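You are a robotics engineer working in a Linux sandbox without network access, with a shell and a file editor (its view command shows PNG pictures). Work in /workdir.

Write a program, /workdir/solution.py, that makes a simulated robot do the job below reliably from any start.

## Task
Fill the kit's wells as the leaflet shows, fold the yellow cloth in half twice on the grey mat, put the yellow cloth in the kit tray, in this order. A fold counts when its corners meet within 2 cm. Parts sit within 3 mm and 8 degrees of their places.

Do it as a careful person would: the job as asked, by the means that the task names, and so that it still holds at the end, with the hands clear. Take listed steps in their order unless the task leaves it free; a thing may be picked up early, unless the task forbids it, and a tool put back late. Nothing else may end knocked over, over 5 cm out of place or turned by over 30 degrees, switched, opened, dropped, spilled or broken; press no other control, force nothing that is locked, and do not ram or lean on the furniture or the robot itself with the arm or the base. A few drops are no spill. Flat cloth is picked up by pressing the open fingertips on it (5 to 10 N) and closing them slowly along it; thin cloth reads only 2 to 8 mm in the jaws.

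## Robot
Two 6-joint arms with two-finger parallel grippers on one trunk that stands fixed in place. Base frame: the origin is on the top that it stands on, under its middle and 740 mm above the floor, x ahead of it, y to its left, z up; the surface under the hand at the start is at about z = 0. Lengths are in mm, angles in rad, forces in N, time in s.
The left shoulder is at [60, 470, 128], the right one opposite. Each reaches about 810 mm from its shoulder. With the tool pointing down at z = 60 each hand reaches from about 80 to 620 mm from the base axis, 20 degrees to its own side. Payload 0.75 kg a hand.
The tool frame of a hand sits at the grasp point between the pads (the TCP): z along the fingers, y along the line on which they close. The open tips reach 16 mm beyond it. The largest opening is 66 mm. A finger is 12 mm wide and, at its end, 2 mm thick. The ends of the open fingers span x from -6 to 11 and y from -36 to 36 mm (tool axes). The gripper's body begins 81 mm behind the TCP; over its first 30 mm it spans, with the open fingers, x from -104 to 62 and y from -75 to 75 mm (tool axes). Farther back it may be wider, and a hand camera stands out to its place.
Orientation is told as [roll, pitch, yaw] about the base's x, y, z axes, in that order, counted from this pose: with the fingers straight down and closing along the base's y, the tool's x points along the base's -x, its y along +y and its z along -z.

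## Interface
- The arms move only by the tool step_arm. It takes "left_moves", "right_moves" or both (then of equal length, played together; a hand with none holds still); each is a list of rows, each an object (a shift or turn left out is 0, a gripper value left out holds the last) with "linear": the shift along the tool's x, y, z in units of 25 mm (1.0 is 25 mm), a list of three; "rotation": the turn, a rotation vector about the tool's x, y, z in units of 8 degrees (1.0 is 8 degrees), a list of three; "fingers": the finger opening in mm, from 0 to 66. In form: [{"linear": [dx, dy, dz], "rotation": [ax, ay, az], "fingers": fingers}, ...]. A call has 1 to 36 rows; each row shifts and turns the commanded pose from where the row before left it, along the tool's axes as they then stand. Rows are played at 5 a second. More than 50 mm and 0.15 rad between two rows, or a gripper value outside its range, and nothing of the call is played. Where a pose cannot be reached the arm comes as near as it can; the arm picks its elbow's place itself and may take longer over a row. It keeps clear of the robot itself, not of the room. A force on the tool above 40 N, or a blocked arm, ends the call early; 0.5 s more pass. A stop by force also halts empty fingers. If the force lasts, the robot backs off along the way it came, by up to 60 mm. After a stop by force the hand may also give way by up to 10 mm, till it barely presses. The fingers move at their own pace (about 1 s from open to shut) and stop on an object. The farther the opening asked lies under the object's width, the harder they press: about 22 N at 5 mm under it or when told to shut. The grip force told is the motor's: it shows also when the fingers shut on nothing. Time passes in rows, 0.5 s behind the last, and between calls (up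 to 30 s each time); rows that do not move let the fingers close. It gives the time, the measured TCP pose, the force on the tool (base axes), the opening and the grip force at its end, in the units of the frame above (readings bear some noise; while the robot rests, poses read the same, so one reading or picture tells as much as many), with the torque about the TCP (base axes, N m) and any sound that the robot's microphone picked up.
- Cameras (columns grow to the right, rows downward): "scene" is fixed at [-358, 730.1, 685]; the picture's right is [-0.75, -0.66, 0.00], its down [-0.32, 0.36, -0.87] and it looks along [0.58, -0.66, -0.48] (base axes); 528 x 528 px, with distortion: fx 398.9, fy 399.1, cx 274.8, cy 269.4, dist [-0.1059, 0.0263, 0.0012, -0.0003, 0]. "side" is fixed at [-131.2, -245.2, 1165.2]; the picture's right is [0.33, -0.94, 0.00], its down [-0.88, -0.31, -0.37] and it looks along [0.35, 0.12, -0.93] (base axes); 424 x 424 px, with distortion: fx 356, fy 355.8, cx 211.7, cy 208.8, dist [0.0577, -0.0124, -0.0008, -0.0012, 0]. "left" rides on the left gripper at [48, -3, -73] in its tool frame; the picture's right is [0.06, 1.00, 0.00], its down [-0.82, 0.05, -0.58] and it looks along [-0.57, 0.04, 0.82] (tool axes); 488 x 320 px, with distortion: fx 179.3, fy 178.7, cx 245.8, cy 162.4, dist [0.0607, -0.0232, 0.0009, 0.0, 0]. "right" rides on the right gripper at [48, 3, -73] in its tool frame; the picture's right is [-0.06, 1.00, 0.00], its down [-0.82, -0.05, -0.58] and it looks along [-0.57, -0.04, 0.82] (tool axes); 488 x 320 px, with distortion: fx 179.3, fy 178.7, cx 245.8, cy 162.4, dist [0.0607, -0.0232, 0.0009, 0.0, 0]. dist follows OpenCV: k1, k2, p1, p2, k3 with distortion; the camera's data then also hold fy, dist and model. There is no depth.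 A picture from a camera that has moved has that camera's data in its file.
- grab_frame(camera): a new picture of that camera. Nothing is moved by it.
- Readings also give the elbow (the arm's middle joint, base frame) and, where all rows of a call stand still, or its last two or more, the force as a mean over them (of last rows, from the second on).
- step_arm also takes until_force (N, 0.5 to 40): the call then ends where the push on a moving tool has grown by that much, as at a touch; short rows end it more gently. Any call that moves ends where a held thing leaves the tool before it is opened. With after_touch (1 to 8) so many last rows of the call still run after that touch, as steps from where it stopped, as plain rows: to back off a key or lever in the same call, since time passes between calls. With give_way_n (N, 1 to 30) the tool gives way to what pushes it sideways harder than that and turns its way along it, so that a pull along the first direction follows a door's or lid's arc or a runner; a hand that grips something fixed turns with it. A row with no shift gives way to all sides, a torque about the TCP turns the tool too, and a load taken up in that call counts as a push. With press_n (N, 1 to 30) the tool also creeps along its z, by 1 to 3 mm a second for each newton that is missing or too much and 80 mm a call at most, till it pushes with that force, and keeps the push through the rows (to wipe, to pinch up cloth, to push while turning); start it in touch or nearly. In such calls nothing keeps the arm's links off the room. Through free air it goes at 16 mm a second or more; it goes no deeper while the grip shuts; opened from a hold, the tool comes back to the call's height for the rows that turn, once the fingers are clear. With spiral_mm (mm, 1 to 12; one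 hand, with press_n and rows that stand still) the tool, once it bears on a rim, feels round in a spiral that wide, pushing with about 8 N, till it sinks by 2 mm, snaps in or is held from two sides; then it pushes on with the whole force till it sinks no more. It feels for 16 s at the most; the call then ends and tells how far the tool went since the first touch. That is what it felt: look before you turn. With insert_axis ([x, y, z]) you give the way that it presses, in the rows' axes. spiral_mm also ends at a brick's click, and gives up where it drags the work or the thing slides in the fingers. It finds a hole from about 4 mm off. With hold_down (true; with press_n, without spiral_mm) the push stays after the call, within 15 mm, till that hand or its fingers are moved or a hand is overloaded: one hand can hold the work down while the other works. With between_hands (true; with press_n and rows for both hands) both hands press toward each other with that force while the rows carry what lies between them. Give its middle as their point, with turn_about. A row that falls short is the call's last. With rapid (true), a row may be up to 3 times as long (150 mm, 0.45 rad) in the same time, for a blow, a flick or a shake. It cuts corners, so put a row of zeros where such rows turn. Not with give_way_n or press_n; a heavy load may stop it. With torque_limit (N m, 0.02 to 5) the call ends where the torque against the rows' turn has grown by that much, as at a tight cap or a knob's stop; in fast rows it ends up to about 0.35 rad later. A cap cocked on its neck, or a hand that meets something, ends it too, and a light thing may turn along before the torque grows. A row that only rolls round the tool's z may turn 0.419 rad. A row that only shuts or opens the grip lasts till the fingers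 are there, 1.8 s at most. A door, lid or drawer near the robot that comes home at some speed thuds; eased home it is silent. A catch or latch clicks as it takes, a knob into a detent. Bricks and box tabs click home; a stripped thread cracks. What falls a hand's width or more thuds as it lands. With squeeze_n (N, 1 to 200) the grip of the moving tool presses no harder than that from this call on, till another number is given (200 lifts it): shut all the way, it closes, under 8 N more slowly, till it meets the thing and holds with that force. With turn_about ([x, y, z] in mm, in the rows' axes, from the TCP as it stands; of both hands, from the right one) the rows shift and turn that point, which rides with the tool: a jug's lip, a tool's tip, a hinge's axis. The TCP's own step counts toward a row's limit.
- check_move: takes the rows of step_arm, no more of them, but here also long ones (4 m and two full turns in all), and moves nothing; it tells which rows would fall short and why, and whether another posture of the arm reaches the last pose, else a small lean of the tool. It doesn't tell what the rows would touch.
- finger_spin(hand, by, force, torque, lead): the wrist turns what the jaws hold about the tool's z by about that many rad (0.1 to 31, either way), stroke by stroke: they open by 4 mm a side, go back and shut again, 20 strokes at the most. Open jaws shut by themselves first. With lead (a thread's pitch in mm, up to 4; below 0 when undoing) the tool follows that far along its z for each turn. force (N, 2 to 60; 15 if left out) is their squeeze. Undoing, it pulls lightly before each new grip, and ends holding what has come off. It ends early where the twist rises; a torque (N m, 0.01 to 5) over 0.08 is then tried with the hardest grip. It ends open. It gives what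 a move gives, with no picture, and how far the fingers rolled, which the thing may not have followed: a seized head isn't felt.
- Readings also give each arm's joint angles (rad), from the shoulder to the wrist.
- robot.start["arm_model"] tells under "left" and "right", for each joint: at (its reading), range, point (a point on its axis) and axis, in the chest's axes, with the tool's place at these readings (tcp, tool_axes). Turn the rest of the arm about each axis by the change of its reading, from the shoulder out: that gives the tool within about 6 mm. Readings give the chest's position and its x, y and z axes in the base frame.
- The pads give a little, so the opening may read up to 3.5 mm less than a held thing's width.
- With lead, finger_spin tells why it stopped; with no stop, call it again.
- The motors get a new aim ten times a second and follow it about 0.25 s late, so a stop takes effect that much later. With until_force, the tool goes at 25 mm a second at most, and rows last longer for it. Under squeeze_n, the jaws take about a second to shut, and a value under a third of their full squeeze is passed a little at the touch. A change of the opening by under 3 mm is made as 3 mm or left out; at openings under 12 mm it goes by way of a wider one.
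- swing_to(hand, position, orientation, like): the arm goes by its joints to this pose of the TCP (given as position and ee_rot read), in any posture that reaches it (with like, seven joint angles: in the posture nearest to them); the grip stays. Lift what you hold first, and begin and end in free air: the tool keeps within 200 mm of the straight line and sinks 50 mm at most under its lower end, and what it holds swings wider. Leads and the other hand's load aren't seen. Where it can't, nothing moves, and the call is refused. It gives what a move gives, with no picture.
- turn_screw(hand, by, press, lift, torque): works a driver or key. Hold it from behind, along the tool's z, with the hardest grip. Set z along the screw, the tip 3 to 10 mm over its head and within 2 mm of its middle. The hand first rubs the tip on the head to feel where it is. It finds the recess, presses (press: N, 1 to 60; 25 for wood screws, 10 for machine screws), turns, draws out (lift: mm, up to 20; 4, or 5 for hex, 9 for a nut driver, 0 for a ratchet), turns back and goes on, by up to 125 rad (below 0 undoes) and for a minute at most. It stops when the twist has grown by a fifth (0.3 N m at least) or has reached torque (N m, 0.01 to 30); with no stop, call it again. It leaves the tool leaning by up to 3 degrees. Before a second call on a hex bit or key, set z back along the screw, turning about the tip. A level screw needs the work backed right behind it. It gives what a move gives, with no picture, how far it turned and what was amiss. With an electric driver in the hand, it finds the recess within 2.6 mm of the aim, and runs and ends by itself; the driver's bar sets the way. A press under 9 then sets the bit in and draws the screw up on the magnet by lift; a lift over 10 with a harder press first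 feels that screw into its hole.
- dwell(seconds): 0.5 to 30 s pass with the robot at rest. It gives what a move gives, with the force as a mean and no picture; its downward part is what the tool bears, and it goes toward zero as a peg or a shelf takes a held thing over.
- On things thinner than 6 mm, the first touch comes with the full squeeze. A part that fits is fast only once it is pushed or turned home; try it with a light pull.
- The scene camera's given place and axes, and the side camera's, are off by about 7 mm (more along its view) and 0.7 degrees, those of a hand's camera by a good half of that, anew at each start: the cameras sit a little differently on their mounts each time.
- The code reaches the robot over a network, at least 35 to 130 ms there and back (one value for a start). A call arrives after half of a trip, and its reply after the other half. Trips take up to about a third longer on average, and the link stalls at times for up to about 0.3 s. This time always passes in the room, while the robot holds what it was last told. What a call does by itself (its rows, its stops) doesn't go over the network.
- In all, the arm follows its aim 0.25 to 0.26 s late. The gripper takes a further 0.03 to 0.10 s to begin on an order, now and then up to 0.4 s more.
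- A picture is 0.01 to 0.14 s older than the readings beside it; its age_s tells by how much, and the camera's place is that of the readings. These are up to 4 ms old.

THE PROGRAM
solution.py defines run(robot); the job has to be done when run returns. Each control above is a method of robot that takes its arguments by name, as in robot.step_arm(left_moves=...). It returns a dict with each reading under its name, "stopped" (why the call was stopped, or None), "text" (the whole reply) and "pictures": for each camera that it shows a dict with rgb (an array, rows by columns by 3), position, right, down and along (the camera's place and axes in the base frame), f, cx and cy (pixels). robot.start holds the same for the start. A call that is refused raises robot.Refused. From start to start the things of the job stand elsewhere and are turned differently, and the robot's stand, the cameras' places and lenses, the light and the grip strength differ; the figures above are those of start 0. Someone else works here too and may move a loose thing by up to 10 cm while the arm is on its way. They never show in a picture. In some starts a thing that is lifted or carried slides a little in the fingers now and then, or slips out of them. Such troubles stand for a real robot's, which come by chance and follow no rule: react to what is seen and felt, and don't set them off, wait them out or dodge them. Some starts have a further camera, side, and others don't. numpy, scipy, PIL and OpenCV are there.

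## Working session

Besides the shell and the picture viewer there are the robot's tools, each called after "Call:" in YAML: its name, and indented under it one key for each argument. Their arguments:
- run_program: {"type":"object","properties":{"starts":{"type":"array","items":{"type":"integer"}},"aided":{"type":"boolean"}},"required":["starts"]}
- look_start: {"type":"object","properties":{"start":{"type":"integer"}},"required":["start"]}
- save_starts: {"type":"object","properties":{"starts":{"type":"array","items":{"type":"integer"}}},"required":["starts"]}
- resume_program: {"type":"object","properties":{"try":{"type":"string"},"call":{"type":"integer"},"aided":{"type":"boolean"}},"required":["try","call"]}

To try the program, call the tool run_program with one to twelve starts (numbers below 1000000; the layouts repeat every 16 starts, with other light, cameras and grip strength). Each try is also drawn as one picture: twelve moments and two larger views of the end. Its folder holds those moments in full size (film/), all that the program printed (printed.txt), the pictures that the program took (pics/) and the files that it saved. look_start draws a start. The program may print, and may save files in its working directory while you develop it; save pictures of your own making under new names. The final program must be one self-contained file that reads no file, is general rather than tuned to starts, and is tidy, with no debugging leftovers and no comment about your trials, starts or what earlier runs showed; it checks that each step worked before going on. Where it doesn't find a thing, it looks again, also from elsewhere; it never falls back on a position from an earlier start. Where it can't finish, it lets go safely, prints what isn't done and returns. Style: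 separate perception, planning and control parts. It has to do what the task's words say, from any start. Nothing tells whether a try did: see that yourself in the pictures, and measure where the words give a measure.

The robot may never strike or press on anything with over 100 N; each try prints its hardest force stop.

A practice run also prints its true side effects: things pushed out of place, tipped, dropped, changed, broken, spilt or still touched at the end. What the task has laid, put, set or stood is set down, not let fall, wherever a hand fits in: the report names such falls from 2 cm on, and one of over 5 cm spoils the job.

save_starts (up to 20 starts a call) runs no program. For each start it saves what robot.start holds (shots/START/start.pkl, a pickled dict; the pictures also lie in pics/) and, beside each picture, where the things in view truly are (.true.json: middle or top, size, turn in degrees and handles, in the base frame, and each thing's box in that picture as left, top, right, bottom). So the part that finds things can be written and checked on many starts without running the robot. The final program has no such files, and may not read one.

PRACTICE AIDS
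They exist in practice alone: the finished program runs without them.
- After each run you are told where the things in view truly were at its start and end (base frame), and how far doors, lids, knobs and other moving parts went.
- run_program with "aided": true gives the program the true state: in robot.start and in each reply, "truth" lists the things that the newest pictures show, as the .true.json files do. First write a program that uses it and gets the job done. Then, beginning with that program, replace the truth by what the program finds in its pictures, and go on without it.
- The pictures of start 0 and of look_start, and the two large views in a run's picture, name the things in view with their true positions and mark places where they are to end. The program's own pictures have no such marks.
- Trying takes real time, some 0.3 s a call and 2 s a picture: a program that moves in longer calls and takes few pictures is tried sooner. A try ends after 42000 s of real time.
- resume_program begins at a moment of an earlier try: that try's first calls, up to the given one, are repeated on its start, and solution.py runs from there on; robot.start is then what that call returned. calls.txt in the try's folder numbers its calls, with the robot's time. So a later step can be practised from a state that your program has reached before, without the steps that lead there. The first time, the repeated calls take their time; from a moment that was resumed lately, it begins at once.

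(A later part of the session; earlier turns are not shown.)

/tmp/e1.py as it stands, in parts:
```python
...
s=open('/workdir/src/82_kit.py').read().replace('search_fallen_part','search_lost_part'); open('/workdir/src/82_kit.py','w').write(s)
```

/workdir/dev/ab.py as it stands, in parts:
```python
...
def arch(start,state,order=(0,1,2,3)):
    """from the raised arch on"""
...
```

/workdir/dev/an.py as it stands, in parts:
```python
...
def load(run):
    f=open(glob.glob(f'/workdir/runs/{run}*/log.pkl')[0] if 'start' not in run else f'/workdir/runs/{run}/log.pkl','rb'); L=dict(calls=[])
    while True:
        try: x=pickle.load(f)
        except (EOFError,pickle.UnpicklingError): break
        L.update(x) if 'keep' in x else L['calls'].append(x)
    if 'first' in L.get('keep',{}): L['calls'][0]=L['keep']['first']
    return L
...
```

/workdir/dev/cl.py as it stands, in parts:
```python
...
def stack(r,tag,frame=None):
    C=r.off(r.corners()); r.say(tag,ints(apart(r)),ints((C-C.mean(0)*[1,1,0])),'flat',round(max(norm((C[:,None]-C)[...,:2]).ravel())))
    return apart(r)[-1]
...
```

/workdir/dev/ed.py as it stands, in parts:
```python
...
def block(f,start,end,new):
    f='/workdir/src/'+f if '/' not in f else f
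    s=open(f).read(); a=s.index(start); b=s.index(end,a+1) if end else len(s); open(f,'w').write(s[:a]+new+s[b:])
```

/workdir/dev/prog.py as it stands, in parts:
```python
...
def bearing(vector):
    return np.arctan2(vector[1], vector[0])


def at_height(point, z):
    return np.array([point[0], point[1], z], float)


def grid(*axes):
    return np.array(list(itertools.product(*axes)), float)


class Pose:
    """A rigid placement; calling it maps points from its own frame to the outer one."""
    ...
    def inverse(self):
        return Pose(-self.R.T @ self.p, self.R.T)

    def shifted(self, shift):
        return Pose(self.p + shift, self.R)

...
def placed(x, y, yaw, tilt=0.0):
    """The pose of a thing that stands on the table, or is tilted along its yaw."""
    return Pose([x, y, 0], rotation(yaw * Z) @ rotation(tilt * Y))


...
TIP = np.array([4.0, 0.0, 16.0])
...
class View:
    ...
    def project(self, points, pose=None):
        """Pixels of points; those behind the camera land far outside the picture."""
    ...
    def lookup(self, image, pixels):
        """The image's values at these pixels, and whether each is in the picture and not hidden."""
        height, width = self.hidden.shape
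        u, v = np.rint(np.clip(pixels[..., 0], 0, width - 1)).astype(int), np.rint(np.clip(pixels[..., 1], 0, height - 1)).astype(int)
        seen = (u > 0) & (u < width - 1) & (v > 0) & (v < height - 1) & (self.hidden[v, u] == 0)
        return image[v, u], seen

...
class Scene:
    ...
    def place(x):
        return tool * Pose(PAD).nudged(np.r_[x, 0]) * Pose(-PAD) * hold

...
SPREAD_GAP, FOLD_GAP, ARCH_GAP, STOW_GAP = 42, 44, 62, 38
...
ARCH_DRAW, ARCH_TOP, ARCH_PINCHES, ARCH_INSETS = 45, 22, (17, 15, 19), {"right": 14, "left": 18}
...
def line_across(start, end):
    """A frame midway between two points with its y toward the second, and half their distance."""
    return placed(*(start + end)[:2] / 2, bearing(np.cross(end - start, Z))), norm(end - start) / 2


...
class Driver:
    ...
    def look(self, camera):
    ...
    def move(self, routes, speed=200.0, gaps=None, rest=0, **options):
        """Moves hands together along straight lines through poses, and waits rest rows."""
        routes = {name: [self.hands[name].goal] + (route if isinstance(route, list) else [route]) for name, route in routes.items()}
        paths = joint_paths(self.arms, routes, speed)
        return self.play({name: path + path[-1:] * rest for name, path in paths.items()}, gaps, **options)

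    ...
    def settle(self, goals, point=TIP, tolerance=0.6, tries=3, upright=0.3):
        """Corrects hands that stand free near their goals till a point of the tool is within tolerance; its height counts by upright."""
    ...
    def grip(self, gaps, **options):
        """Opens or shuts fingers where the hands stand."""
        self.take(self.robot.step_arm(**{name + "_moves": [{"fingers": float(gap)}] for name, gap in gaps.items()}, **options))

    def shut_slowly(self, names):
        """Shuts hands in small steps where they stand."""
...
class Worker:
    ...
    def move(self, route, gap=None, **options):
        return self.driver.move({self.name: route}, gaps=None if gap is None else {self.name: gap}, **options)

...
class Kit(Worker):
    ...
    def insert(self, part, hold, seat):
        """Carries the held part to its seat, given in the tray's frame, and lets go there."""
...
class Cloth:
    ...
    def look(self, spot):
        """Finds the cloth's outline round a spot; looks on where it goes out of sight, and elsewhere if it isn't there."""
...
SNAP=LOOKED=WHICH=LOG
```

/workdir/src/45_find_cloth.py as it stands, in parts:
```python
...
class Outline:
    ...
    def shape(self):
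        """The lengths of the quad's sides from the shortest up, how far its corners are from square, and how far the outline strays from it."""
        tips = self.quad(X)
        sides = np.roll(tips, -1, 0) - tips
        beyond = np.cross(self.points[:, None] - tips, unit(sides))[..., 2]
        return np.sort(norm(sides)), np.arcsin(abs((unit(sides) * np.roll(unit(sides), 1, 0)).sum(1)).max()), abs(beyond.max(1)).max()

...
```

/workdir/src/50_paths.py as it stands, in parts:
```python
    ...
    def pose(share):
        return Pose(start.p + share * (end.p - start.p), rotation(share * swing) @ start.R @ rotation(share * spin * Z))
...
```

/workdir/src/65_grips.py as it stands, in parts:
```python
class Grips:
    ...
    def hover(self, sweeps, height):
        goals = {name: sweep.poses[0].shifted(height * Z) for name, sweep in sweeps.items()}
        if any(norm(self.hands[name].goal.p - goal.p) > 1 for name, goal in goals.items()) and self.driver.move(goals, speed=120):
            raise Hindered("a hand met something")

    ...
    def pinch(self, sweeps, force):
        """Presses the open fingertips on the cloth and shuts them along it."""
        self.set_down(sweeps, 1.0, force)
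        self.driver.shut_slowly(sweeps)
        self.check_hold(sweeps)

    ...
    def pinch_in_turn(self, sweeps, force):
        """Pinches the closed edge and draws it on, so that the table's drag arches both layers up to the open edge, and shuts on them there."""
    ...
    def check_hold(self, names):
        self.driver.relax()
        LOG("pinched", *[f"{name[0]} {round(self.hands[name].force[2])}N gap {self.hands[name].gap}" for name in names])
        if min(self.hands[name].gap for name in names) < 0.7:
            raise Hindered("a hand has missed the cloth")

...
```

View /tmp/s.png

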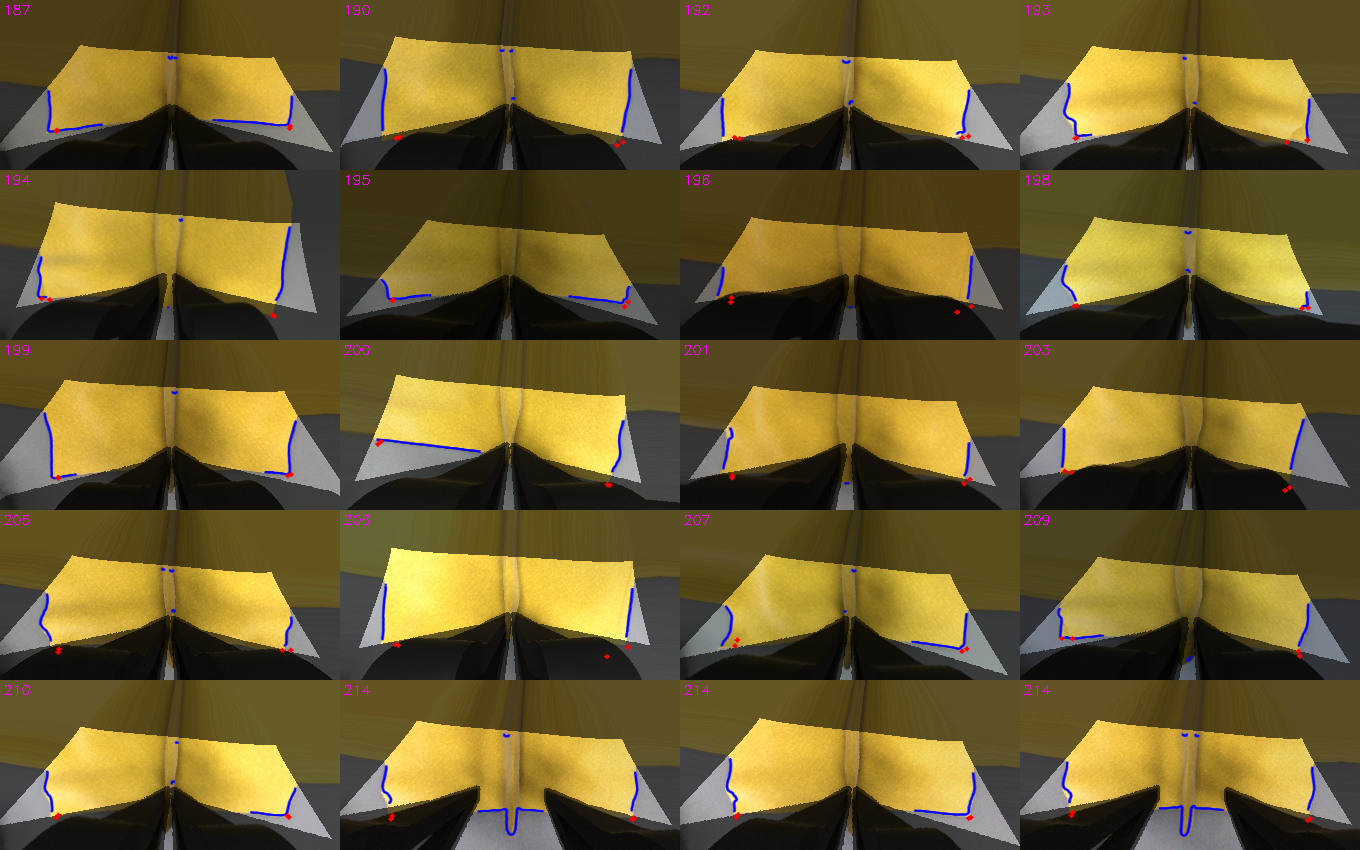

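```bash
cd /workdir; cat > /tmp/pre3.py <<'E'
import sys,os,re; sys.path.insert(0,'/workdir/dev')
from an import *
rows=sum((pickle.load(open(f,'rb')) for f in sorted(glob.glob('/workdir/runs/*/arch.pkl'))),[]); T=[]
for r in rows:
    Q=r['Q']; d=Q[1]-Q[0]; s=Q[2]-Q[1]
    lead,trail=d[:2].mean(0),d[2:].mean(0)
    T.append((r['mx'],r['run'],-(Q[0][:,0].mean()),-lead[0],trail[0],-lead[0]-trail[0],lead[1],trail[1],r['yl']-Q[1][:,1].mean(),-s[:2,0].mean(),s[2:,0].mean(),r['zr'],r['top0'],r['top1'],r['gl'],r['gr']))
print('max run   L0 | in lead, trail, diff | y lead trail inset | shut lead trail | zr top0 top1 gl gr')
for t in sorted(T): print(f'{t[0]:4.0f}',t[1],*[f'{x:5.1f}'+(' |' if k in(0,3,6,8) else '') for k,x in enumerate(t[2:])])
E
python3 /tmp/pre3.py
```

```text
max run   L0 | in lead, trail, diff | y lead trail inset | shut lead trail | zr top0 top1 gl gr
   7 042/186   2.5 |  21.0  27.7  -6.7 |  35.5  33.9  26.1 |   9.0   6.1 |  14.4  34.0  34.0   6.0   4.8
   7 042/184   2.7 |  24.1  26.5  -2.4 |  37.4  33.5  26.7 |   7.7   5.7 |  23.9  37.0  38.0   4.7   4.2
   8 040/154  -3.2 |  25.4  26.9  -1.5 |  32.8  36.0  24.1 |  11.5   3.5 |  18.4  34.0  34.0   5.2   4.6
  10 041/168   2.5 |  24.3  24.2   0.1 |  34.3  32.5  26.2 |   3.6   9.4 |  18.2  33.0  34.0   5.7   5.4
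  10 042/175   3.5 |  22.8  26.9  -4.1 |  35.3  32.8  28.2 |  10.8   3.6 |  16.1  33.0  35.0   6.2   4.8
  10 041/166  -1.7 |  33.7  29.2   4.4 |  27.8  28.5  30.8 |   2.5   6.0 |  21.3  35.0  37.0   4.6   4.8
  11 040/159  -2.2 |  25.6  25.5   0.1 |  28.9  29.3  27.1 |  11.3   3.6 |  17.9  35.0  35.0   5.1   4.4
  12 041/167   4.9 |  22.7  27.9  -5.2 |  32.3  33.1  29.5 |   8.6   4.5 |  14.8  35.0  36.0   5.9   6.2
  12 043/187  -1.4 |  23.1  19.4   3.6 |  34.6  43.6  13.1 |  12.8   8.1 |  17.9  33.0  35.0   3.4   1.8
  13 040/160   4.0 |  33.4  34.2  -0.8 |  29.8  24.3  30.6 |   1.5   6.1 |  21.6  42.0  43.0   4.8   2.9
  13 042/179  -1.1 |  32.9  31.5   1.4 |  31.2  32.5  29.3 |   4.8   0.1 |  23.7  37.0  38.0   5.5   3.1
  14 043/189  -0.7 |  28.6  27.4   1.2 |  28.6  34.5  19.8 |   4.4   4.2 |  15.4  38.0  38.0   4.4   4.8
  14 040/162   2.8 |  27.0  27.5  -0.5 |  31.1  31.2  29.9 |   5.9   6.6 |  14.4  36.0  36.0   4.9   3.2
  14 041/168   1.5 |  27.2  30.6  -3.4 |  30.8  28.3  31.6 |   3.9   2.4 |  13.9  36.0  36.0   6.2   4.9
  14 040/160   0.6 |  30.2  29.7   0.5 |  28.7  32.2  28.3 |   3.2   0.8 |  15.5  37.0  35.0   4.8   2.9
  14 039/148  -2.7 |  27.7  25.7   2.0 |  27.8  35.0  24.6 |   9.0   2.2 |  21.2  36.0  36.0   4.3   3.2
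  15 040/155   0.5 |  25.8  29.3  -3.5 |  30.0  35.9  30.7 |   8.0   1.1 |  14.8  39.0  39.0   4.8   3.0
  15 043/195  -2.3 |  24.9  21.6   3.3 |  32.0  37.1  18.0 |   8.7   9.1 |  15.3  34.0  33.0   4.8   2.3
  15 041/174  -1.3 |  25.1  30.6  -5.6 |  31.8  29.9  28.7 |  11.0   0.2 |  16.1  35.0  35.0   6.0   3.1
  16 043/197   1.3 |  26.4  24.5   1.9 |  34.6  37.7  16.1 |   6.9   6.4 |  19.2  39.0  39.0   4.6   4.2
  16 041/170  -3.5 |  27.4  28.9  -1.5 |  29.3  35.3  27.4 |   9.2   3.8 |  14.5  38.0  40.0   4.2   3.1
  16 042/183  -3.3 |  25.6  27.1  -1.5 |  34.6  33.7  24.3 |  11.8   1.1 |  15.4  37.0  37.0   5.0   4.3
  16 041/173   3.7 |  22.4  27.1  -4.6 |  32.5  35.6  28.2 |   5.9   9.8 |  19.0  38.0  39.0   4.6   4.0
  16 040/151   5.3 |  29.5  28.6   0.9 |  29.3  29.6  29.6 |   1.4   7.7 |  20.0  38.0  38.0   4.8   5.2
  16 039/146   3.9 |  28.7  27.1   1.6 |  32.4  31.1  29.2 |   1.7  10.5 |  21.9  36.0  41.0   3.6   3.2
  16 041/174   2.9 |  28.4  29.5  -1.2 |  29.5  32.7  30.2 |   3.9   5.5 |  22.2  37.0  38.0   4.2   2.9
  16 040/151  -1.8 |  29.3  28.4   0.9 |  27.9  32.0  31.1 |   6.5   5.3 |  21.4  34.0  35.0   4.4   5.2
  16 041/165   2.8 |  28.8  28.2   0.6 |  31.0  34.2  31.5 |   2.0   6.2 |  22.1  37.0  37.0   4.2   3.1
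  16 040/161  -0.3 |  29.7  31.6  -1.9 |  33.0  28.1  30.6 |   4.8   6.1 |  20.8  42.0  40.0   4.8   4.0
  16 040/155   1.7 |  23.9  28.0  -4.1 |  32.7  33.5  30.2 |   9.0   4.9 |  15.9  37.0  37.0   4.8   5.2
  16 043/192   3.6 |  30.3  28.5   1.8 |  31.8  34.8  27.6 |   0.6   7.9 |  23.9  39.0  39.0   4.8   3.4
  16 042/181   4.1 |  28.3  30.9  -2.6 |  30.7  31.5  32.1 |   7.6   2.9 |  21.6  38.0  41.0   4.1   3.2
  16 040/157   3.8 |  27.5  29.3  -1.8 |  31.1  31.2  28.7 |   3.1   7.0 |  16.3  37.0  37.0   3.9   4.5
  17 039/143   1.4 |  27.7  28.5  -0.8 |  31.6  33.5  26.2 |   6.1   5.8 |  20.2  40.0  41.0   4.7   3.0
  17 039/140   0.9 |  32.1  29.2   2.9 |  28.3  33.4  27.4 |   3.3   0.8 |  17.7  36.0  37.0   4.2   3.1
  17 040/159  -0.3 |  29.5  30.3  -0.7 |  32.5  31.0  26.7 |   8.9  -0.2 |  20.4  35.0  35.0   4.4   3.0
  17 040/162   1.4 |  26.9  27.4  -0.5 |  29.5  29.1  32.0 |   7.5   3.5 |  16.6  37.0  36.0   4.8   3.6
  17 041/164  -1.6 |  25.2  26.0  -0.8 |  30.4  33.2  29.0 |  10.3   7.9 |  17.4  33.0  36.0   4.3   4.6
  18 043/198  -1.6 |  32.5  27.0   5.5 |  28.5  29.2  27.7 |   2.1   4.6 |  21.9  40.0  39.0   4.8   3.7
  18 039/144   3.6 |  22.7  26.4  -3.6 |  33.6  34.8  26.9 |  10.4   6.1 |  19.6  36.0  36.0   4.8   4.5
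  18 041/170  -0.4 |  29.7  29.1   0.6 |  25.8  32.8  31.1 |   4.3   3.6 |  16.6  41.0  41.0   3.6   2.9
  19 043/188   0.1 |  28.5  29.5  -1.0 |  31.1  33.0  28.1 |   8.2   9.2 |  17.9  43.0  42.0   4.0   3.5
  19 039/147   2.9 |  31.1  28.7   2.4 |  28.4  30.6  27.8 |   1.0   6.0 |  24.2  37.0  38.0   3.9   3.9
  19 041/167   2.1 |  22.8  25.2  -2.5 |  33.0  33.2  25.7 |  13.2   5.7 |  14.3  33.0  36.0   4.6   5.1
  19 042/176  -0.3 |  25.3  26.2  -0.9 |  34.1  35.0  25.5 |  10.4   3.6 |  18.0  34.0  34.0   4.5   3.0
  19 039/141   1.6 |  28.3  30.1  -1.8 |  30.1  33.0  32.1 |   4.9   9.9 |  17.9  36.0  41.0   4.4   3.0
  20 040/158  -0.9 |  22.8  23.8  -1.0 |  31.0  38.7  23.6 |  12.9   5.1 |  16.8  34.0  33.0   4.6   3.6
  20 040/156  -1.8 |  31.5  30.7   0.8 |  26.8  31.4  30.8 |   6.2   0.0 |  22.0  38.0  39.0   4.9   3.1
  20 039/150   0.6 |  28.5  28.4   0.1 |  30.3  29.6  28.4 |   6.1   1.9 |  19.0  36.0  36.0   4.6   4.9
  20 042/177  -1.4 |  25.5  25.6  -0.1 |  32.1  35.7  26.0 |  11.8   2.2 |  13.7  37.0  36.0   4.8   3.7
  21 042/182  -2.2 |  29.9  28.7   1.1 |  24.8  26.6  29.8 |   7.4   0.1 |  13.6  36.0  35.0   4.8   4.4
  21 039/149   1.1 |  24.7  25.8  -1.0 |  32.1  32.5  29.5 |   8.3   7.5 |  20.7  35.0  38.0   5.0   4.5
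  21 040/156  -0.9 |  26.8  24.9   2.0 |  31.7  36.1  22.5 |   7.0   5.2 |  15.1  35.0  35.0   4.3   3.1
  21 043/193   3.1 |  23.1  27.5  -4.4 |  27.9  30.1  26.0 |   6.9  16.5 |  13.7  37.0  41.0   3.9   5.1
  22 040/158  -1.0 |  31.0  28.6   2.5 |  33.7  32.9  26.3 |  20.2  14.6 |  14.4  38.0  39.0   4.3   3.6
  22 042/185  -0.2 |  32.3  27.8   4.5 |  30.9  35.0  25.2 |   2.9   2.8 |  21.7  36.0  38.0   5.3   3.1
  24 042/180  -0.3 |  25.8  27.5  -1.7 |  32.5  34.5  24.8 |   9.5   0.8 |  13.9  36.0  36.0   4.7   3.4
  24 041/163  -0.1 |  28.4  30.7  -2.2 |  30.3  30.5  29.3 |   6.0   9.0 |  20.4  39.0  41.0   4.7   3.1
  25 041/166   3.3 |  34.1  27.8   6.3 |  29.4  35.4  29.1 |   0.3   6.1 |  18.4  40.0  41.0   4.0   2.3
  25 043/190  -0.0 |  27.3  30.0  -2.7 |  30.3  31.3  28.9 |   7.6   7.8 |  17.7  37.0  38.0   4.4   2.4
  29 042/179  -2.2 |  26.2  27.2  -1.1 |  34.1  33.5  26.2 |   7.2  12.9 |  19.9  39.0  37.0  10.5   4.7
  29 042/178  -0.7 |  19.9  23.6  -3.7 |  38.1  37.1  24.4 |   6.1   9.2 |  14.5  35.0  36.0   4.5   2.2
  32 041/169   4.7 |  25.1  30.1  -5.0 |  27.9  34.5  22.5 |   3.9  -0.3 |  23.8  38.0  39.0   5.1   5.5
  38 041/171  -0.3 |  24.0  23.2   0.8 |  36.4  34.0  21.8 |   2.5  27.3 |  15.6  40.0  41.0   4.2   4.5
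  41 039/142  -0.3 |  34.0  31.0   3.0 |  27.6  30.3  29.9 |   1.9   7.8 |  19.0  39.0  41.0   4.4   3.1
  42 040/152  -1.0 |  23.9  28.2  -4.3 |  40.2  32.1  20.6 |   1.8  14.7 |  27.7  42.0  42.0   7.4   1.9
  55 042/181   0.9 |  24.0  23.1   0.9 |  35.7  34.6  21.7 |  29.7  -0.9 |  23.0  39.0  41.0   5.3   4.1
  95 042/180  -1.5 |  26.6  29.4  -2.9 |  31.3  31.4  26.2 |   6.8   5.5 |  14.9  35.0  34.0   8.8   3.2
 119 043/194  -3.2 |  22.9  25.5  -2.6 |  34.1  30.2  24.2 |   3.7  16.5 |  20.0  35.0  35.0   8.7   4.2
 133 043/196  -1.9 |  23.6  27.1  -3.5 |  34.8  34.7  22.7 |   6.9   5.1 |  19.2  32.0  33.0   8.5   4.5
```

```bash
cd /workdir; cat >> /tmp/pre3.py <<'E'
print()
for k in range(16):
    R=[t for t in T if int(t[1][4:])%16==k]
    print(k,' '.join(f'{t[1][4:]}:({t[0]:.0f} in{t[3]+t[4]:.0f} y{(t[6]+t[7])/2:.0f} i{t[8]:.0f} L{t[2]:.0f})' for t in R))
E
python3 /tmp/pre3.py | tail -17; ls exps | tail -20; cat exps/044* | head -60
```

```text
0 144:(18 in49 y34 i27 L4) 160:(14 in60 y30 i28 L1) 160:(13 in68 y27 i31 L4) 176:(19 in51 y35 i25 L-0) 192:(16 in59 y33 i28 L4)
1 161:(16 in61 y31 i31 L-0) 177:(20 in51 y34 i26 L-1) 193:(21 in51 y29 i26 L3)
2 146:(16 in56 y32 i29 L4) 162:(14 in55 y31 i30 L3) 162:(17 in54 y29 i32 L1) 178:(29 in43 y38 i24 L-1) 194:(119 in48 y32 i24 L-3)
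3 147:(19 in60 y30 i28 L3) 163:(24 in59 y30 i29 L-0) 179:(29 in53 y34 i26 L-2) 179:(13 in64 y32 i29 L-1) 195:(15 in46 y35 i18 L-2)
4 148:(14 in53 y31 i25 L-3) 164:(17 in51 y32 i29 L-2) 180:(95 in56 y31 i26 L-1) 180:(24 in53 y34 i25 L-0) 196:(133 in51 y35 i23 L-2)
5 149:(21 in51 y32 i29 L1) 165:(16 in57 y33 i31 L3) 181:(55 in47 y35 i22 L1) 181:(16 in59 y31 i32 L4) 197:(16 in51 y36 i16 L1)
6 150:(20 in57 y30 i28 L1) 166:(25 in62 y32 i29 L3) 166:(10 in63 y28 i31 L-2) 182:(21 in59 y26 i30 L-2) 198:(18 in60 y29 i28 L-2)
7 151:(16 in58 y29 i30 L5) 151:(16 in58 y30 i31 L-2) 167:(19 in48 y33 i26 L2) 167:(12 in51 y33 i29 L5) 183:(16 in53 y34 i24 L-3)
8 152:(42 in52 y36 i21 L-1) 168:(10 in48 y33 i26 L2) 168:(14 in58 y30 i32 L2) 184:(7 in51 y35 i27 L3)
9 169:(32 in55 y31 i22 L5) 185:(22 in60 y33 i25 L-0)
10 154:(8 in52 y34 i24 L-3) 170:(16 in56 y32 i27 L-4) 170:(18 in59 y29 i31 L-0) 186:(7 in49 y35 i26 L2)
11 155:(15 in55 y33 i31 L0) 155:(16 in52 y33 i30 L2) 171:(38 in47 y35 i22 L-0) 187:(12 in42 y39 i13 L-1)
12 140:(17 in61 y31 i27 L1) 156:(21 in52 y34 i22 L-1) 156:(20 in62 y29 i31 L-2) 188:(19 in58 y32 i28 L0)
13 141:(19 in58 y32 i32 L2) 157:(16 in57 y31 i29 L4) 173:(16 in49 y34 i28 L4) 189:(14 in56 y32 i20 L-1)
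14 142:(41 in65 y29 i30 L-0) 158:(20 in47 y35 i24 L-1) 158:(22 in60 y33 i26 L-1) 174:(16 in58 y31 i30 L3) 174:(15 in56 y31 i29 L-1) 190:(25 in57 y31 i29 L-0)
15 143:(17 in56 y33 i26 L1) 159:(11 in51 y29 i27 L-2) 159:(17 in60 y32 i27 L-0) 175:(10 in50 y34 i28 L3)
031.py
032.py
033.py
034.py
035.py
036.py
037.py
038.py
039.py
040.py
041.py
042.py
043.py
044.py
046.py
048.py
053.py
214_283.pkl
queue.txt
queue_pinch.txt
import sys; sys.path.insert(0,'/workdir/dev')
from bench import *
def tilted(pose,side,deg):
    if deg is None: return pose
    roll,pitch,yaw=Rotation.from_matrix(pose.R@POINTING_DOWN).as_euler('xyz')
    return tool_pose(pose(TIP),yaw,pitch,side*deg*DEG)*Pose(-TIP)
def before(r):
    near_parts_only()
    insets,gap=(({"right":28,"left":14},44),({"right":16,"left":16},36))[START%2]
    P.ARCH_INSETS=insets; r.say('VARIANT',insets,gap)
    carry0,pinch0,folds0=P.Grips.carry,P.Grips.pinch_in_turn,P.ClothPlanner.second_folds
    def folds(p,o):
        for m in folds0(p,o): m.sweeps['right'].gap=gap; yield m
    def pinch(g,sw,f): note_order(r); pinch0(g,sw,f)
    def carry(g,sw,stops):
        if r.move.kind!='second fold' or stops.stop is not None: return carry0(g,sw,stops)
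        N=None; r.say('rolls',{n:ints([s.side*Rotation.from_matrix(p.R@POINTING_DOWN).as_euler('xyz')[0]/DEG for p in s.poses[3:]]) for n,s in sw.items()})
        for tag,left,right,speed in (('base',[N]*6,[N]*6,105),('left60',[60,60,60,30,N,N],[N]*6,105),('both45',[45,45,45,25,N,N],[45,45,45,25,N,N],105),
                                     ('left80',[80,80,70,35,N,N],[N]*6,105),('left0',[0]*6,[N]*6,105),('fast',[N]*6,[N]*6,205),('slow',[N]*6,[N]*6,50)):
            routes={n:[tilted(p,sw[n].side,t) for p,t in zip(sw[n].poses[3:],T)] for n,T in (('left',left),('right',right))}
            if not is_clear_between(r.d.arms,g.scene,{n:Sweep([g.hands[n].goal]+v,None,0,0,0) for n,v in routes.items()}): r.say('not clear',tag); continue
            r.d.move({n:v[0] for n,v in routes.items()},105,rest=2); stack(r,'hang')
            r.d.move({n:v[1:] for n,v in routes.items()},speed); stack(r,tag)
            r.d.move({n:[s.poses[-1].shifted(60*Z+.3*(s.poses[3].p-s.poses[-1].p)*[1,1,0]),s.poses[3].shifted(.3*(s.poses[-1].p-s.poses[3].p)*[1,1,0]),s.poses[3]] for n,s in sw.items()},105)
        r.d.move({n:s.poses[3] for n,s in sw.items()},105,rest=2); stack(r,'hang')
        carry0(g,sw,stops); stack(r,'landed')
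    P.Grips.carry,P.Grips.pinch_in_turn,P.ClothPlanner.second_folds=carry,pinch,folds
def after(r,c,kind):
    if kind=='second fold': stack(r,'left'); raise TimeUp
run=job(400,after,before)
```

```bash
cd /workdir; cat dev/bench.py dev/ed.py dev/build.py dev/final.py; grep -n "def grid" -A6 src/10_geometry.py; grep -n "def at_height" -A4 src/10_geometry.py; grep -n "class Pose" -A32 src/10_geometry.py
```

```text
"""helpers for second-fold benches"""
from job import *
def near_parts_only():
    put0=P.Kit.put_in
    def put_in(k,part):
        x,y,_=k.scene.parts[part].p
        if y>-175 and x<440: put0(k,part)
    P.Kit.put_in=put_in
def stack(r,tag):
    """the corners from the bottom up as they lay at the landing, in the place's frame"""
    C=PACKET_PLACES[0].inverse()(r.off(r.corners()))[r.order]
    r.say('STACK',tag,round(pdist(C).max(),1),np.round(C[[0,2,3]]-C[1],0).astype(int).tolist(),ints(C[1]),r.truth['yellow cloth']['top_z'])
def note_order(r):
    C=PACKET_PLACES[0].inverse()(r.off(r.corners())); r.order=np.lexsort((-C[:,2],C[:,0]<C[:,0].mean()))[[0,1,3,2]]
def sub(f,a,b):
    f='/workdir/src/'+f if '/' not in f else f
    s=open(f).read(); assert s.count(a)==1,(f,a,s.count(a)); open(f,'w').write(s.replace(a,b))
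def block(f,start,end,new):
    f='/workdir/src/'+f if '/' not in f else f
    s=open(f).read(); a=s.index(start); b=s.index(end,a+1) if end else len(s); open(f,'w').write(s[:a]+new+s[b:])
import glob
open('/workdir/dev/prog.py','w').write(''.join(open(f).read() for f in sorted(glob.glob('/workdir/src/*.py')))+'\n\ndef LOG(*a): pass\nSNAP=LOOKED=WHICH=LOG\n')
"""builds /workdir/final.py from src/, without the logging; reports names that are undefined or unused"""
import ast,glob,re,builtins,collections
text=''.join(open(f).read() for f in sorted(glob.glob('/workdir/src/*.py')))
lines=text.split('\n'); drop=set()
for n in ast.walk(ast.parse(text)):
    if isinstance(n,ast.Expr) and isinstance(n.value,ast.Call) and getattr(n.value.func,'id','') in ('LOG','SNAP','LOOKED'):
        drop|=set(range(n.lineno-1,n.end_lineno))
text='\n'.join(l for i,l in enumerate(lines) if i not in drop); lines=text.split('\n')
for n in ast.walk(ast.parse(text)):
    if isinstance(n,ast.ExceptHandler) and n.name and not any(getattr(m,'id','')==n.name for m in ast.walk(n)):
        lines[n.lineno-1]=lines[n.lineno-1].replace(' as '+n.name,'')
text='\n'.join(lines).rstrip('\n')+'\n'
assert not re.search(r'\b(LOG|SNAP|LOOKED|WHICH|truth|open\()',text)
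open('/workdir/final.py','w').write(text)
tree=ast.parse(text); loads=collections.Counter(); stores=set()
for n in ast.walk(tree):
    if isinstance(n,ast.Name): loads.update([n.id]) if isinstance(n.ctx,ast.Load) else stores.add(n.id)
    elif isinstance(n,ast.Attribute): loads.update([n.attr]) if isinstance(n.ctx,ast.Load) else stores.add(n.attr)
    elif isinstance(n,(ast.FunctionDef,ast.ClassDef)): stores.add(n.name)
    elif isinstance(n,ast.arg): stores.add(n.arg)
    elif isinstance(n,ast.alias): stores.add(n.asname or n.name)
    elif isinstance(n,ast.ExceptHandler) and n.name: stores.add(n.name)
names={n.id for n in ast.walk(tree) if isinstance(n,ast.Name) and isinstance(n.ctx,ast.Load)}
print('undefined',sorted(names-stores-set(dir(builtins))))
print('unused',sorted(s for s in stores if s not in loads and not s.startswith('_')))
for f in ast.walk(tree):
    if isinstance(f,ast.FunctionDef):
        own={n.id for n in ast.walk(f) if isinstance(n,ast.Name) and isinstance(n.ctx,ast.Store)}|{a.arg for a in f.args.args}
        un=own-{n.id for n in ast.walk(f) if isinstance(n,ast.Name) and isinstance(n.ctx,ast.Load)}-{'_','self'}
        if un: print('  local unused',f.name,un)
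print(len(lines),'lines, longest',max(map(len,lines)))
69:def grid(*axes):
70-    return np.array(list(itertools.product(*axes)), float)
71-
72-
73-class Pose:
74-    """A rigid placement; calling it maps points from its own frame to the outer one."""
75-
65:def at_height(point, z):
66-    return np.array([point[0], point[1], z], float)
67-
68-
69-def grid(*axes):
73:class Pose:
74-    """A rigid placement; calling it maps points from its own frame to the outer one."""
75-
76-    def __init__(self, p=(0, 0, 0), R=np.eye(3)):
77-        self.p, self.R = np.array(p, float), np.array(R, float)
78-
79-    def __call__(self, points):
80-        return np.asarray(points, float) @ self.R.T + self.p
81-
82-    def __mul__(self, other):
83-        return Pose(self(other.p), self.R @ other.R)
84-
85-    def inverse(self):
86-        return Pose(-self.R.T @ self.p, self.R.T)
87-
88-    def shifted(self, shift):
89-        return Pose(self.p + shift, self.R)
90-
91-    def nudged(self, twist):
92-        """Shifted by twist[:3] and turned about its own origin by twist[3:]."""
93-        return Pose(self.p + twist[:3], rotation(twist[3:]) @ self.R)
94-
95-    @property
96-    def yaw(self):
97-        return bearing(self.R[:, 0])
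98-
99-    @property
100-    def tilt(self):
101-        return np.arccos(np.clip(self.R[2, 2], -1, 1))
102-
103-    @property
104-    def leans(self):
105-        return self.tilt > 5 * DEG
```

```bash
cd /workdir; python3 - <<'E'
import sys; sys.path.insert(0,'dev')
from ed import *
s=open('src/45_find_cloth.py').read()
open('src/45_find_cloth.py','w').write(s.rstrip('\n')+'''


def strip_middle(view, place):
    """How far along a frame's x the middle between the strip's two ends lies, as seen near its y = 0; None if they aren't both seen."""
    steps = np.arange(75, 170, 0.5)
    rays = grid([1, -1], np.arange(-10, 31, 2), steps).reshape(2, -1, len(steps), 3)
    points = place(np.stack([rays[..., 0] * rays[..., 2], rays[..., 1], np.full(rays.shape[:-1], 3)], -1))
    values, seen = view.lookup(view.yellowness, view.project(points))
    ends = (seen & (values > 0.45)).argmin(-1)
    whole = ((ends > 0) & (seen.cumprod(-1).sum(-1) > ends + 6)).all(0)
    return np.median(steps[ends[0, whole]] - steps[ends[1, whole]]) / 2 if whole.sum() > 2 else None
''')
block('65_grips.py','    def pinch_in_turn','    def clasp','''    def pinch_in_turn(self, sweeps, force):
        """Pinches the closed edge and draws it on, so that the table's drag arches both layers up to the open edge, and shuts on them there."""
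        right, left = sweeps["right"], sweeps["left"]
        self.hover(sweeps, 45)
        self.pinch({"right": right}, force)
        raised, above = right.poses[0].shifted(ARCH_TOP * Z), left.poses[1].shifted(40 * Z)
        self.driver.move({"right": [raised, right.poses[1]], "left": [self.hands["left"].goal, above]}, 40, {"left": ARCH_GAP})
        axes = line_across(left.poses[1](TIP), right.poses[1](TIP))[0].R
        for tries_left in (2, 1, 0):
            if self.pinch_arch(left.poses[1], axes) or not tries_left:
                break
            self.driver.grip({"left": ARCH_GAP})
            self.driver.move({"left": above}, speed=50)
        self.check_hold(sweeps)

    def pinch_arch(self, pose, axes):
        """Shuts the left hand, which stands above a pose, on the strip's middle along x; tells whether it then holds four plies there."""
        def middle_from(point):
            middle = strip_middle(self.driver.look("left"), Pose(at_height(point, 0), axes))
            SNAP("middle", middle, point, axes)
            return 2.0 if middle is None else middle

        hand = self.hands["left"]
        aim = pose.shifted(np.clip(middle_from(pose(TIP)), -10, 10) * axes[:, 0])
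        self.driver.move({"left": [aim.shifted(25 * Z), aim]}, speed=50)
        self.driver.settle({"left": aim}, tolerance=1.0, upright=1)
        SNAP("tent down")
        self.driver.shut_slowly(["left"])
        return -4 < middle_from(hand.pose(TIP)) < 8 and 2.5 < hand.gap < 7

''')
E
python3 dev/build.py; cat > /tmp/m3.py <<'E'
import sys,os; sys.path.insert(0,'/workdir/dev')
from an import *
D=pickle.load(open('/tmp/arch_views.pkl','rb')); E=[]
for run,t,v,sc,pl,pr,C in D:
    f,half=line_across(pl(TIP),pr(TIP)); f=f*Pose(-half*Y)
    c=f.inverse()(C); A,B=c[c[:,0]<0].mean(0),c[c[:,0]>0].mean(0); s=placed(*(A+B)[:2]/2,bearing(B-A)).inverse()(np.zeros(3))
    m=strip_middle(v,f); print(run,t[-5:],round(-s[0],1),m,v.gap)
    if m is not None: E.append(m+s[0])
print(np.mean(E),np.std(E))
E
python3 /tmp/m3.py
```

```text
043_start187 pinch -2.5 0.0 3.4
043_start190 pinch 0.7 4.25 4.4
043_start192 pinch -0.7 6.5 4.8
043_start193 pinch 3.4 3.0 3.9
043_start194 pinch 8.8 9.25 8.7
043_start195 pinch 0.4 None 4.8
043_start196 pinch 1.8 4.25 8.5
043_start198 pinch -0.2 None 4.8
044_start199 pinch -3.1 -0.5 4.5
044_start200 pinch 13.6 -4.75 4.2
044_start201 pinch 0.2 2.75 8.2
044_start203 pinch 10.3 10.625 4.3
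044_start205 pinch -2.0 4.5 4.2
044_start206 pinch 2.5 3.75 3.9
044_start207 pinch -0.7 2.0 5.2
044_start209 pinch 5.6 6.875 8.6
044_start210 pinch -2.4 0.25 4.4
047_start214  down -2.1 0.25 61.9
047_start214 pinch -3.2 -0.75 4.8
049_start214  down -0.7 1.25 61.9
049_start214 pinch -3.4 -0.875 4.6
051_start214  down -2.4 -0.25 61.9
051_start214 pinch -1.5 0.25 4.6
052_start214  down -1.2 1.25 61.9
052_start214 pinch -2.1 0.25 4.2
1.5250663417657793 4.538939606914226
```

```bash
cd /workdir; ls; ls exps | tail -20; ls src; wc -l src/*.py solution.py; cmp solution.py old/final_061.py && echo same; diff -r src old/061_src
```

```text
dev
exps
final.py
old
pics
runs
shots
solution.py
src
start0
031.py
032.py
033.py
034.py
035.py
036.py
037.py
038.py
039.py
040.py
041.py
042.py
043.py
044.py
046.py
048.py
053.py
214_283.pkl
queue.txt
queue_pinch.txt
10_geometry.py
20_parts.py
30_views.py
35_scene.py
40_find_parts.py
45_find_cloth.py
50_paths.py
55_cloth_plans.py
60_control.py
65_grips.py
80_job.py
82_kit.py
84_cloth.py
   264 src/10_geometry.py
    57 src/20_parts.py
   218 src/30_views.py
   211 src/35_scene.py
   196 src/40_find_parts.py
   178 src/45_find_cloth.py
   295 src/50_paths.py
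   445 src/55_cloth_plans.py
   273 src/60_control.py
   166 src/65_grips.py
    49 src/80_job.py
   202 src/82_kit.py
   121 src/84_cloth.py
  2613 solution.py
  5288 total
same
diff -r src/45_find_cloth.py old/061_src/45_find_cloth.py
168,178d167
< 
< 
< def strip_middle(view, place):
<     """How far along a frame's x the middle between the strip's two ends lies, as seen near its y = 0; None if they aren't both seen."""
<     steps = np.arange(75, 170, 0.5)
<     rays = grid([1, -1], np.arange(-10, 31, 2), steps).reshape(2, -1, len(steps), 3)
<     points = place(np.stack([rays[..., 0] * rays[..., 2], rays[..., 1], np.full(rays.shape[:-1], 3)], -1))
<     values, seen = view.lookup(view.yellowness, view.project(points))
<     ends = (seen & (values > 0.45)).argmin(-1)
<     whole = ((ends > 0) & (seen.cumprod(-1).sum(-1) > ends + 6)).all(0)
<     return np.median(steps[ends[0, whole]] - steps[ends[1, whole]]) / 2 if whole.sum() > 2 else None
diff -r src/65_grips.py old/061_src/65_grips.py
101,121c101,105
<         raised, above = right.poses[0].shifted(ARCH_TOP * Z), left.poses[1].shifted(40 * Z)
<         self.driver.move({"right": [raised, right.poses[1]], "left": [self.hands["left"].goal, above]}, 40, {"left": ARCH_GAP})
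<         axes = line_across(left.poses[1](TIP), right.poses[1](TIP))[0].R
<         for tries_left in (2, 1, 0):
<             if self.pinch_arch(left.poses[1], axes) or not tries_left:
<                 break
<             self.driver.grip({"left": ARCH_GAP})
<             self.driver.move({"left": above}, speed=50)
<         self.check_hold(sweeps)
< 
<     def pinch_arch(self, pose, axes):
<         """Shuts the left hand, which stands above a pose, on the strip's middle along x; tells whether it then holds four plies there."""
<         def middle_from(point):
<             middle = strip_middle(self.driver.look("left"), Pose(at_height(point, 0), axes))
<             SNAP("middle", middle, point, axes)
<             return 2.0 if middle is None else middle
< 
<         hand = self.hands["left"]
<         aim = pose.shifted(np.clip(middle_from(pose(TIP)), -10, 10) * axes[:, 0])
<         self.driver.move({"left": [aim.shifted(25 * Z), aim]}, speed=50)
<         self.driver.settle({"left": aim}, tolerance=1.0, upright=1)
---
>         raised = right.poses[0].shifted(ARCH_TOP * Z)
>         self.driver.move({"right": [raised, right.poses[1]], "left": [self.hands["left"].goal, left.poses[1].shifted(40 * Z)]}, 40, {"left": ARCH_GAP})
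>         SNAP("tent")
>         self.driver.move({"left": left.poses[1]}, speed=50)
>         self.driver.settle({"left": left.poses[1]}, tolerance=1.5, tries=2, upright=1)
124c108
<         return -4 < middle_from(hand.pose(TIP)) < 8 and 2.5 < hand.gap < 7
---
>         self.check_hold(sweeps)
```

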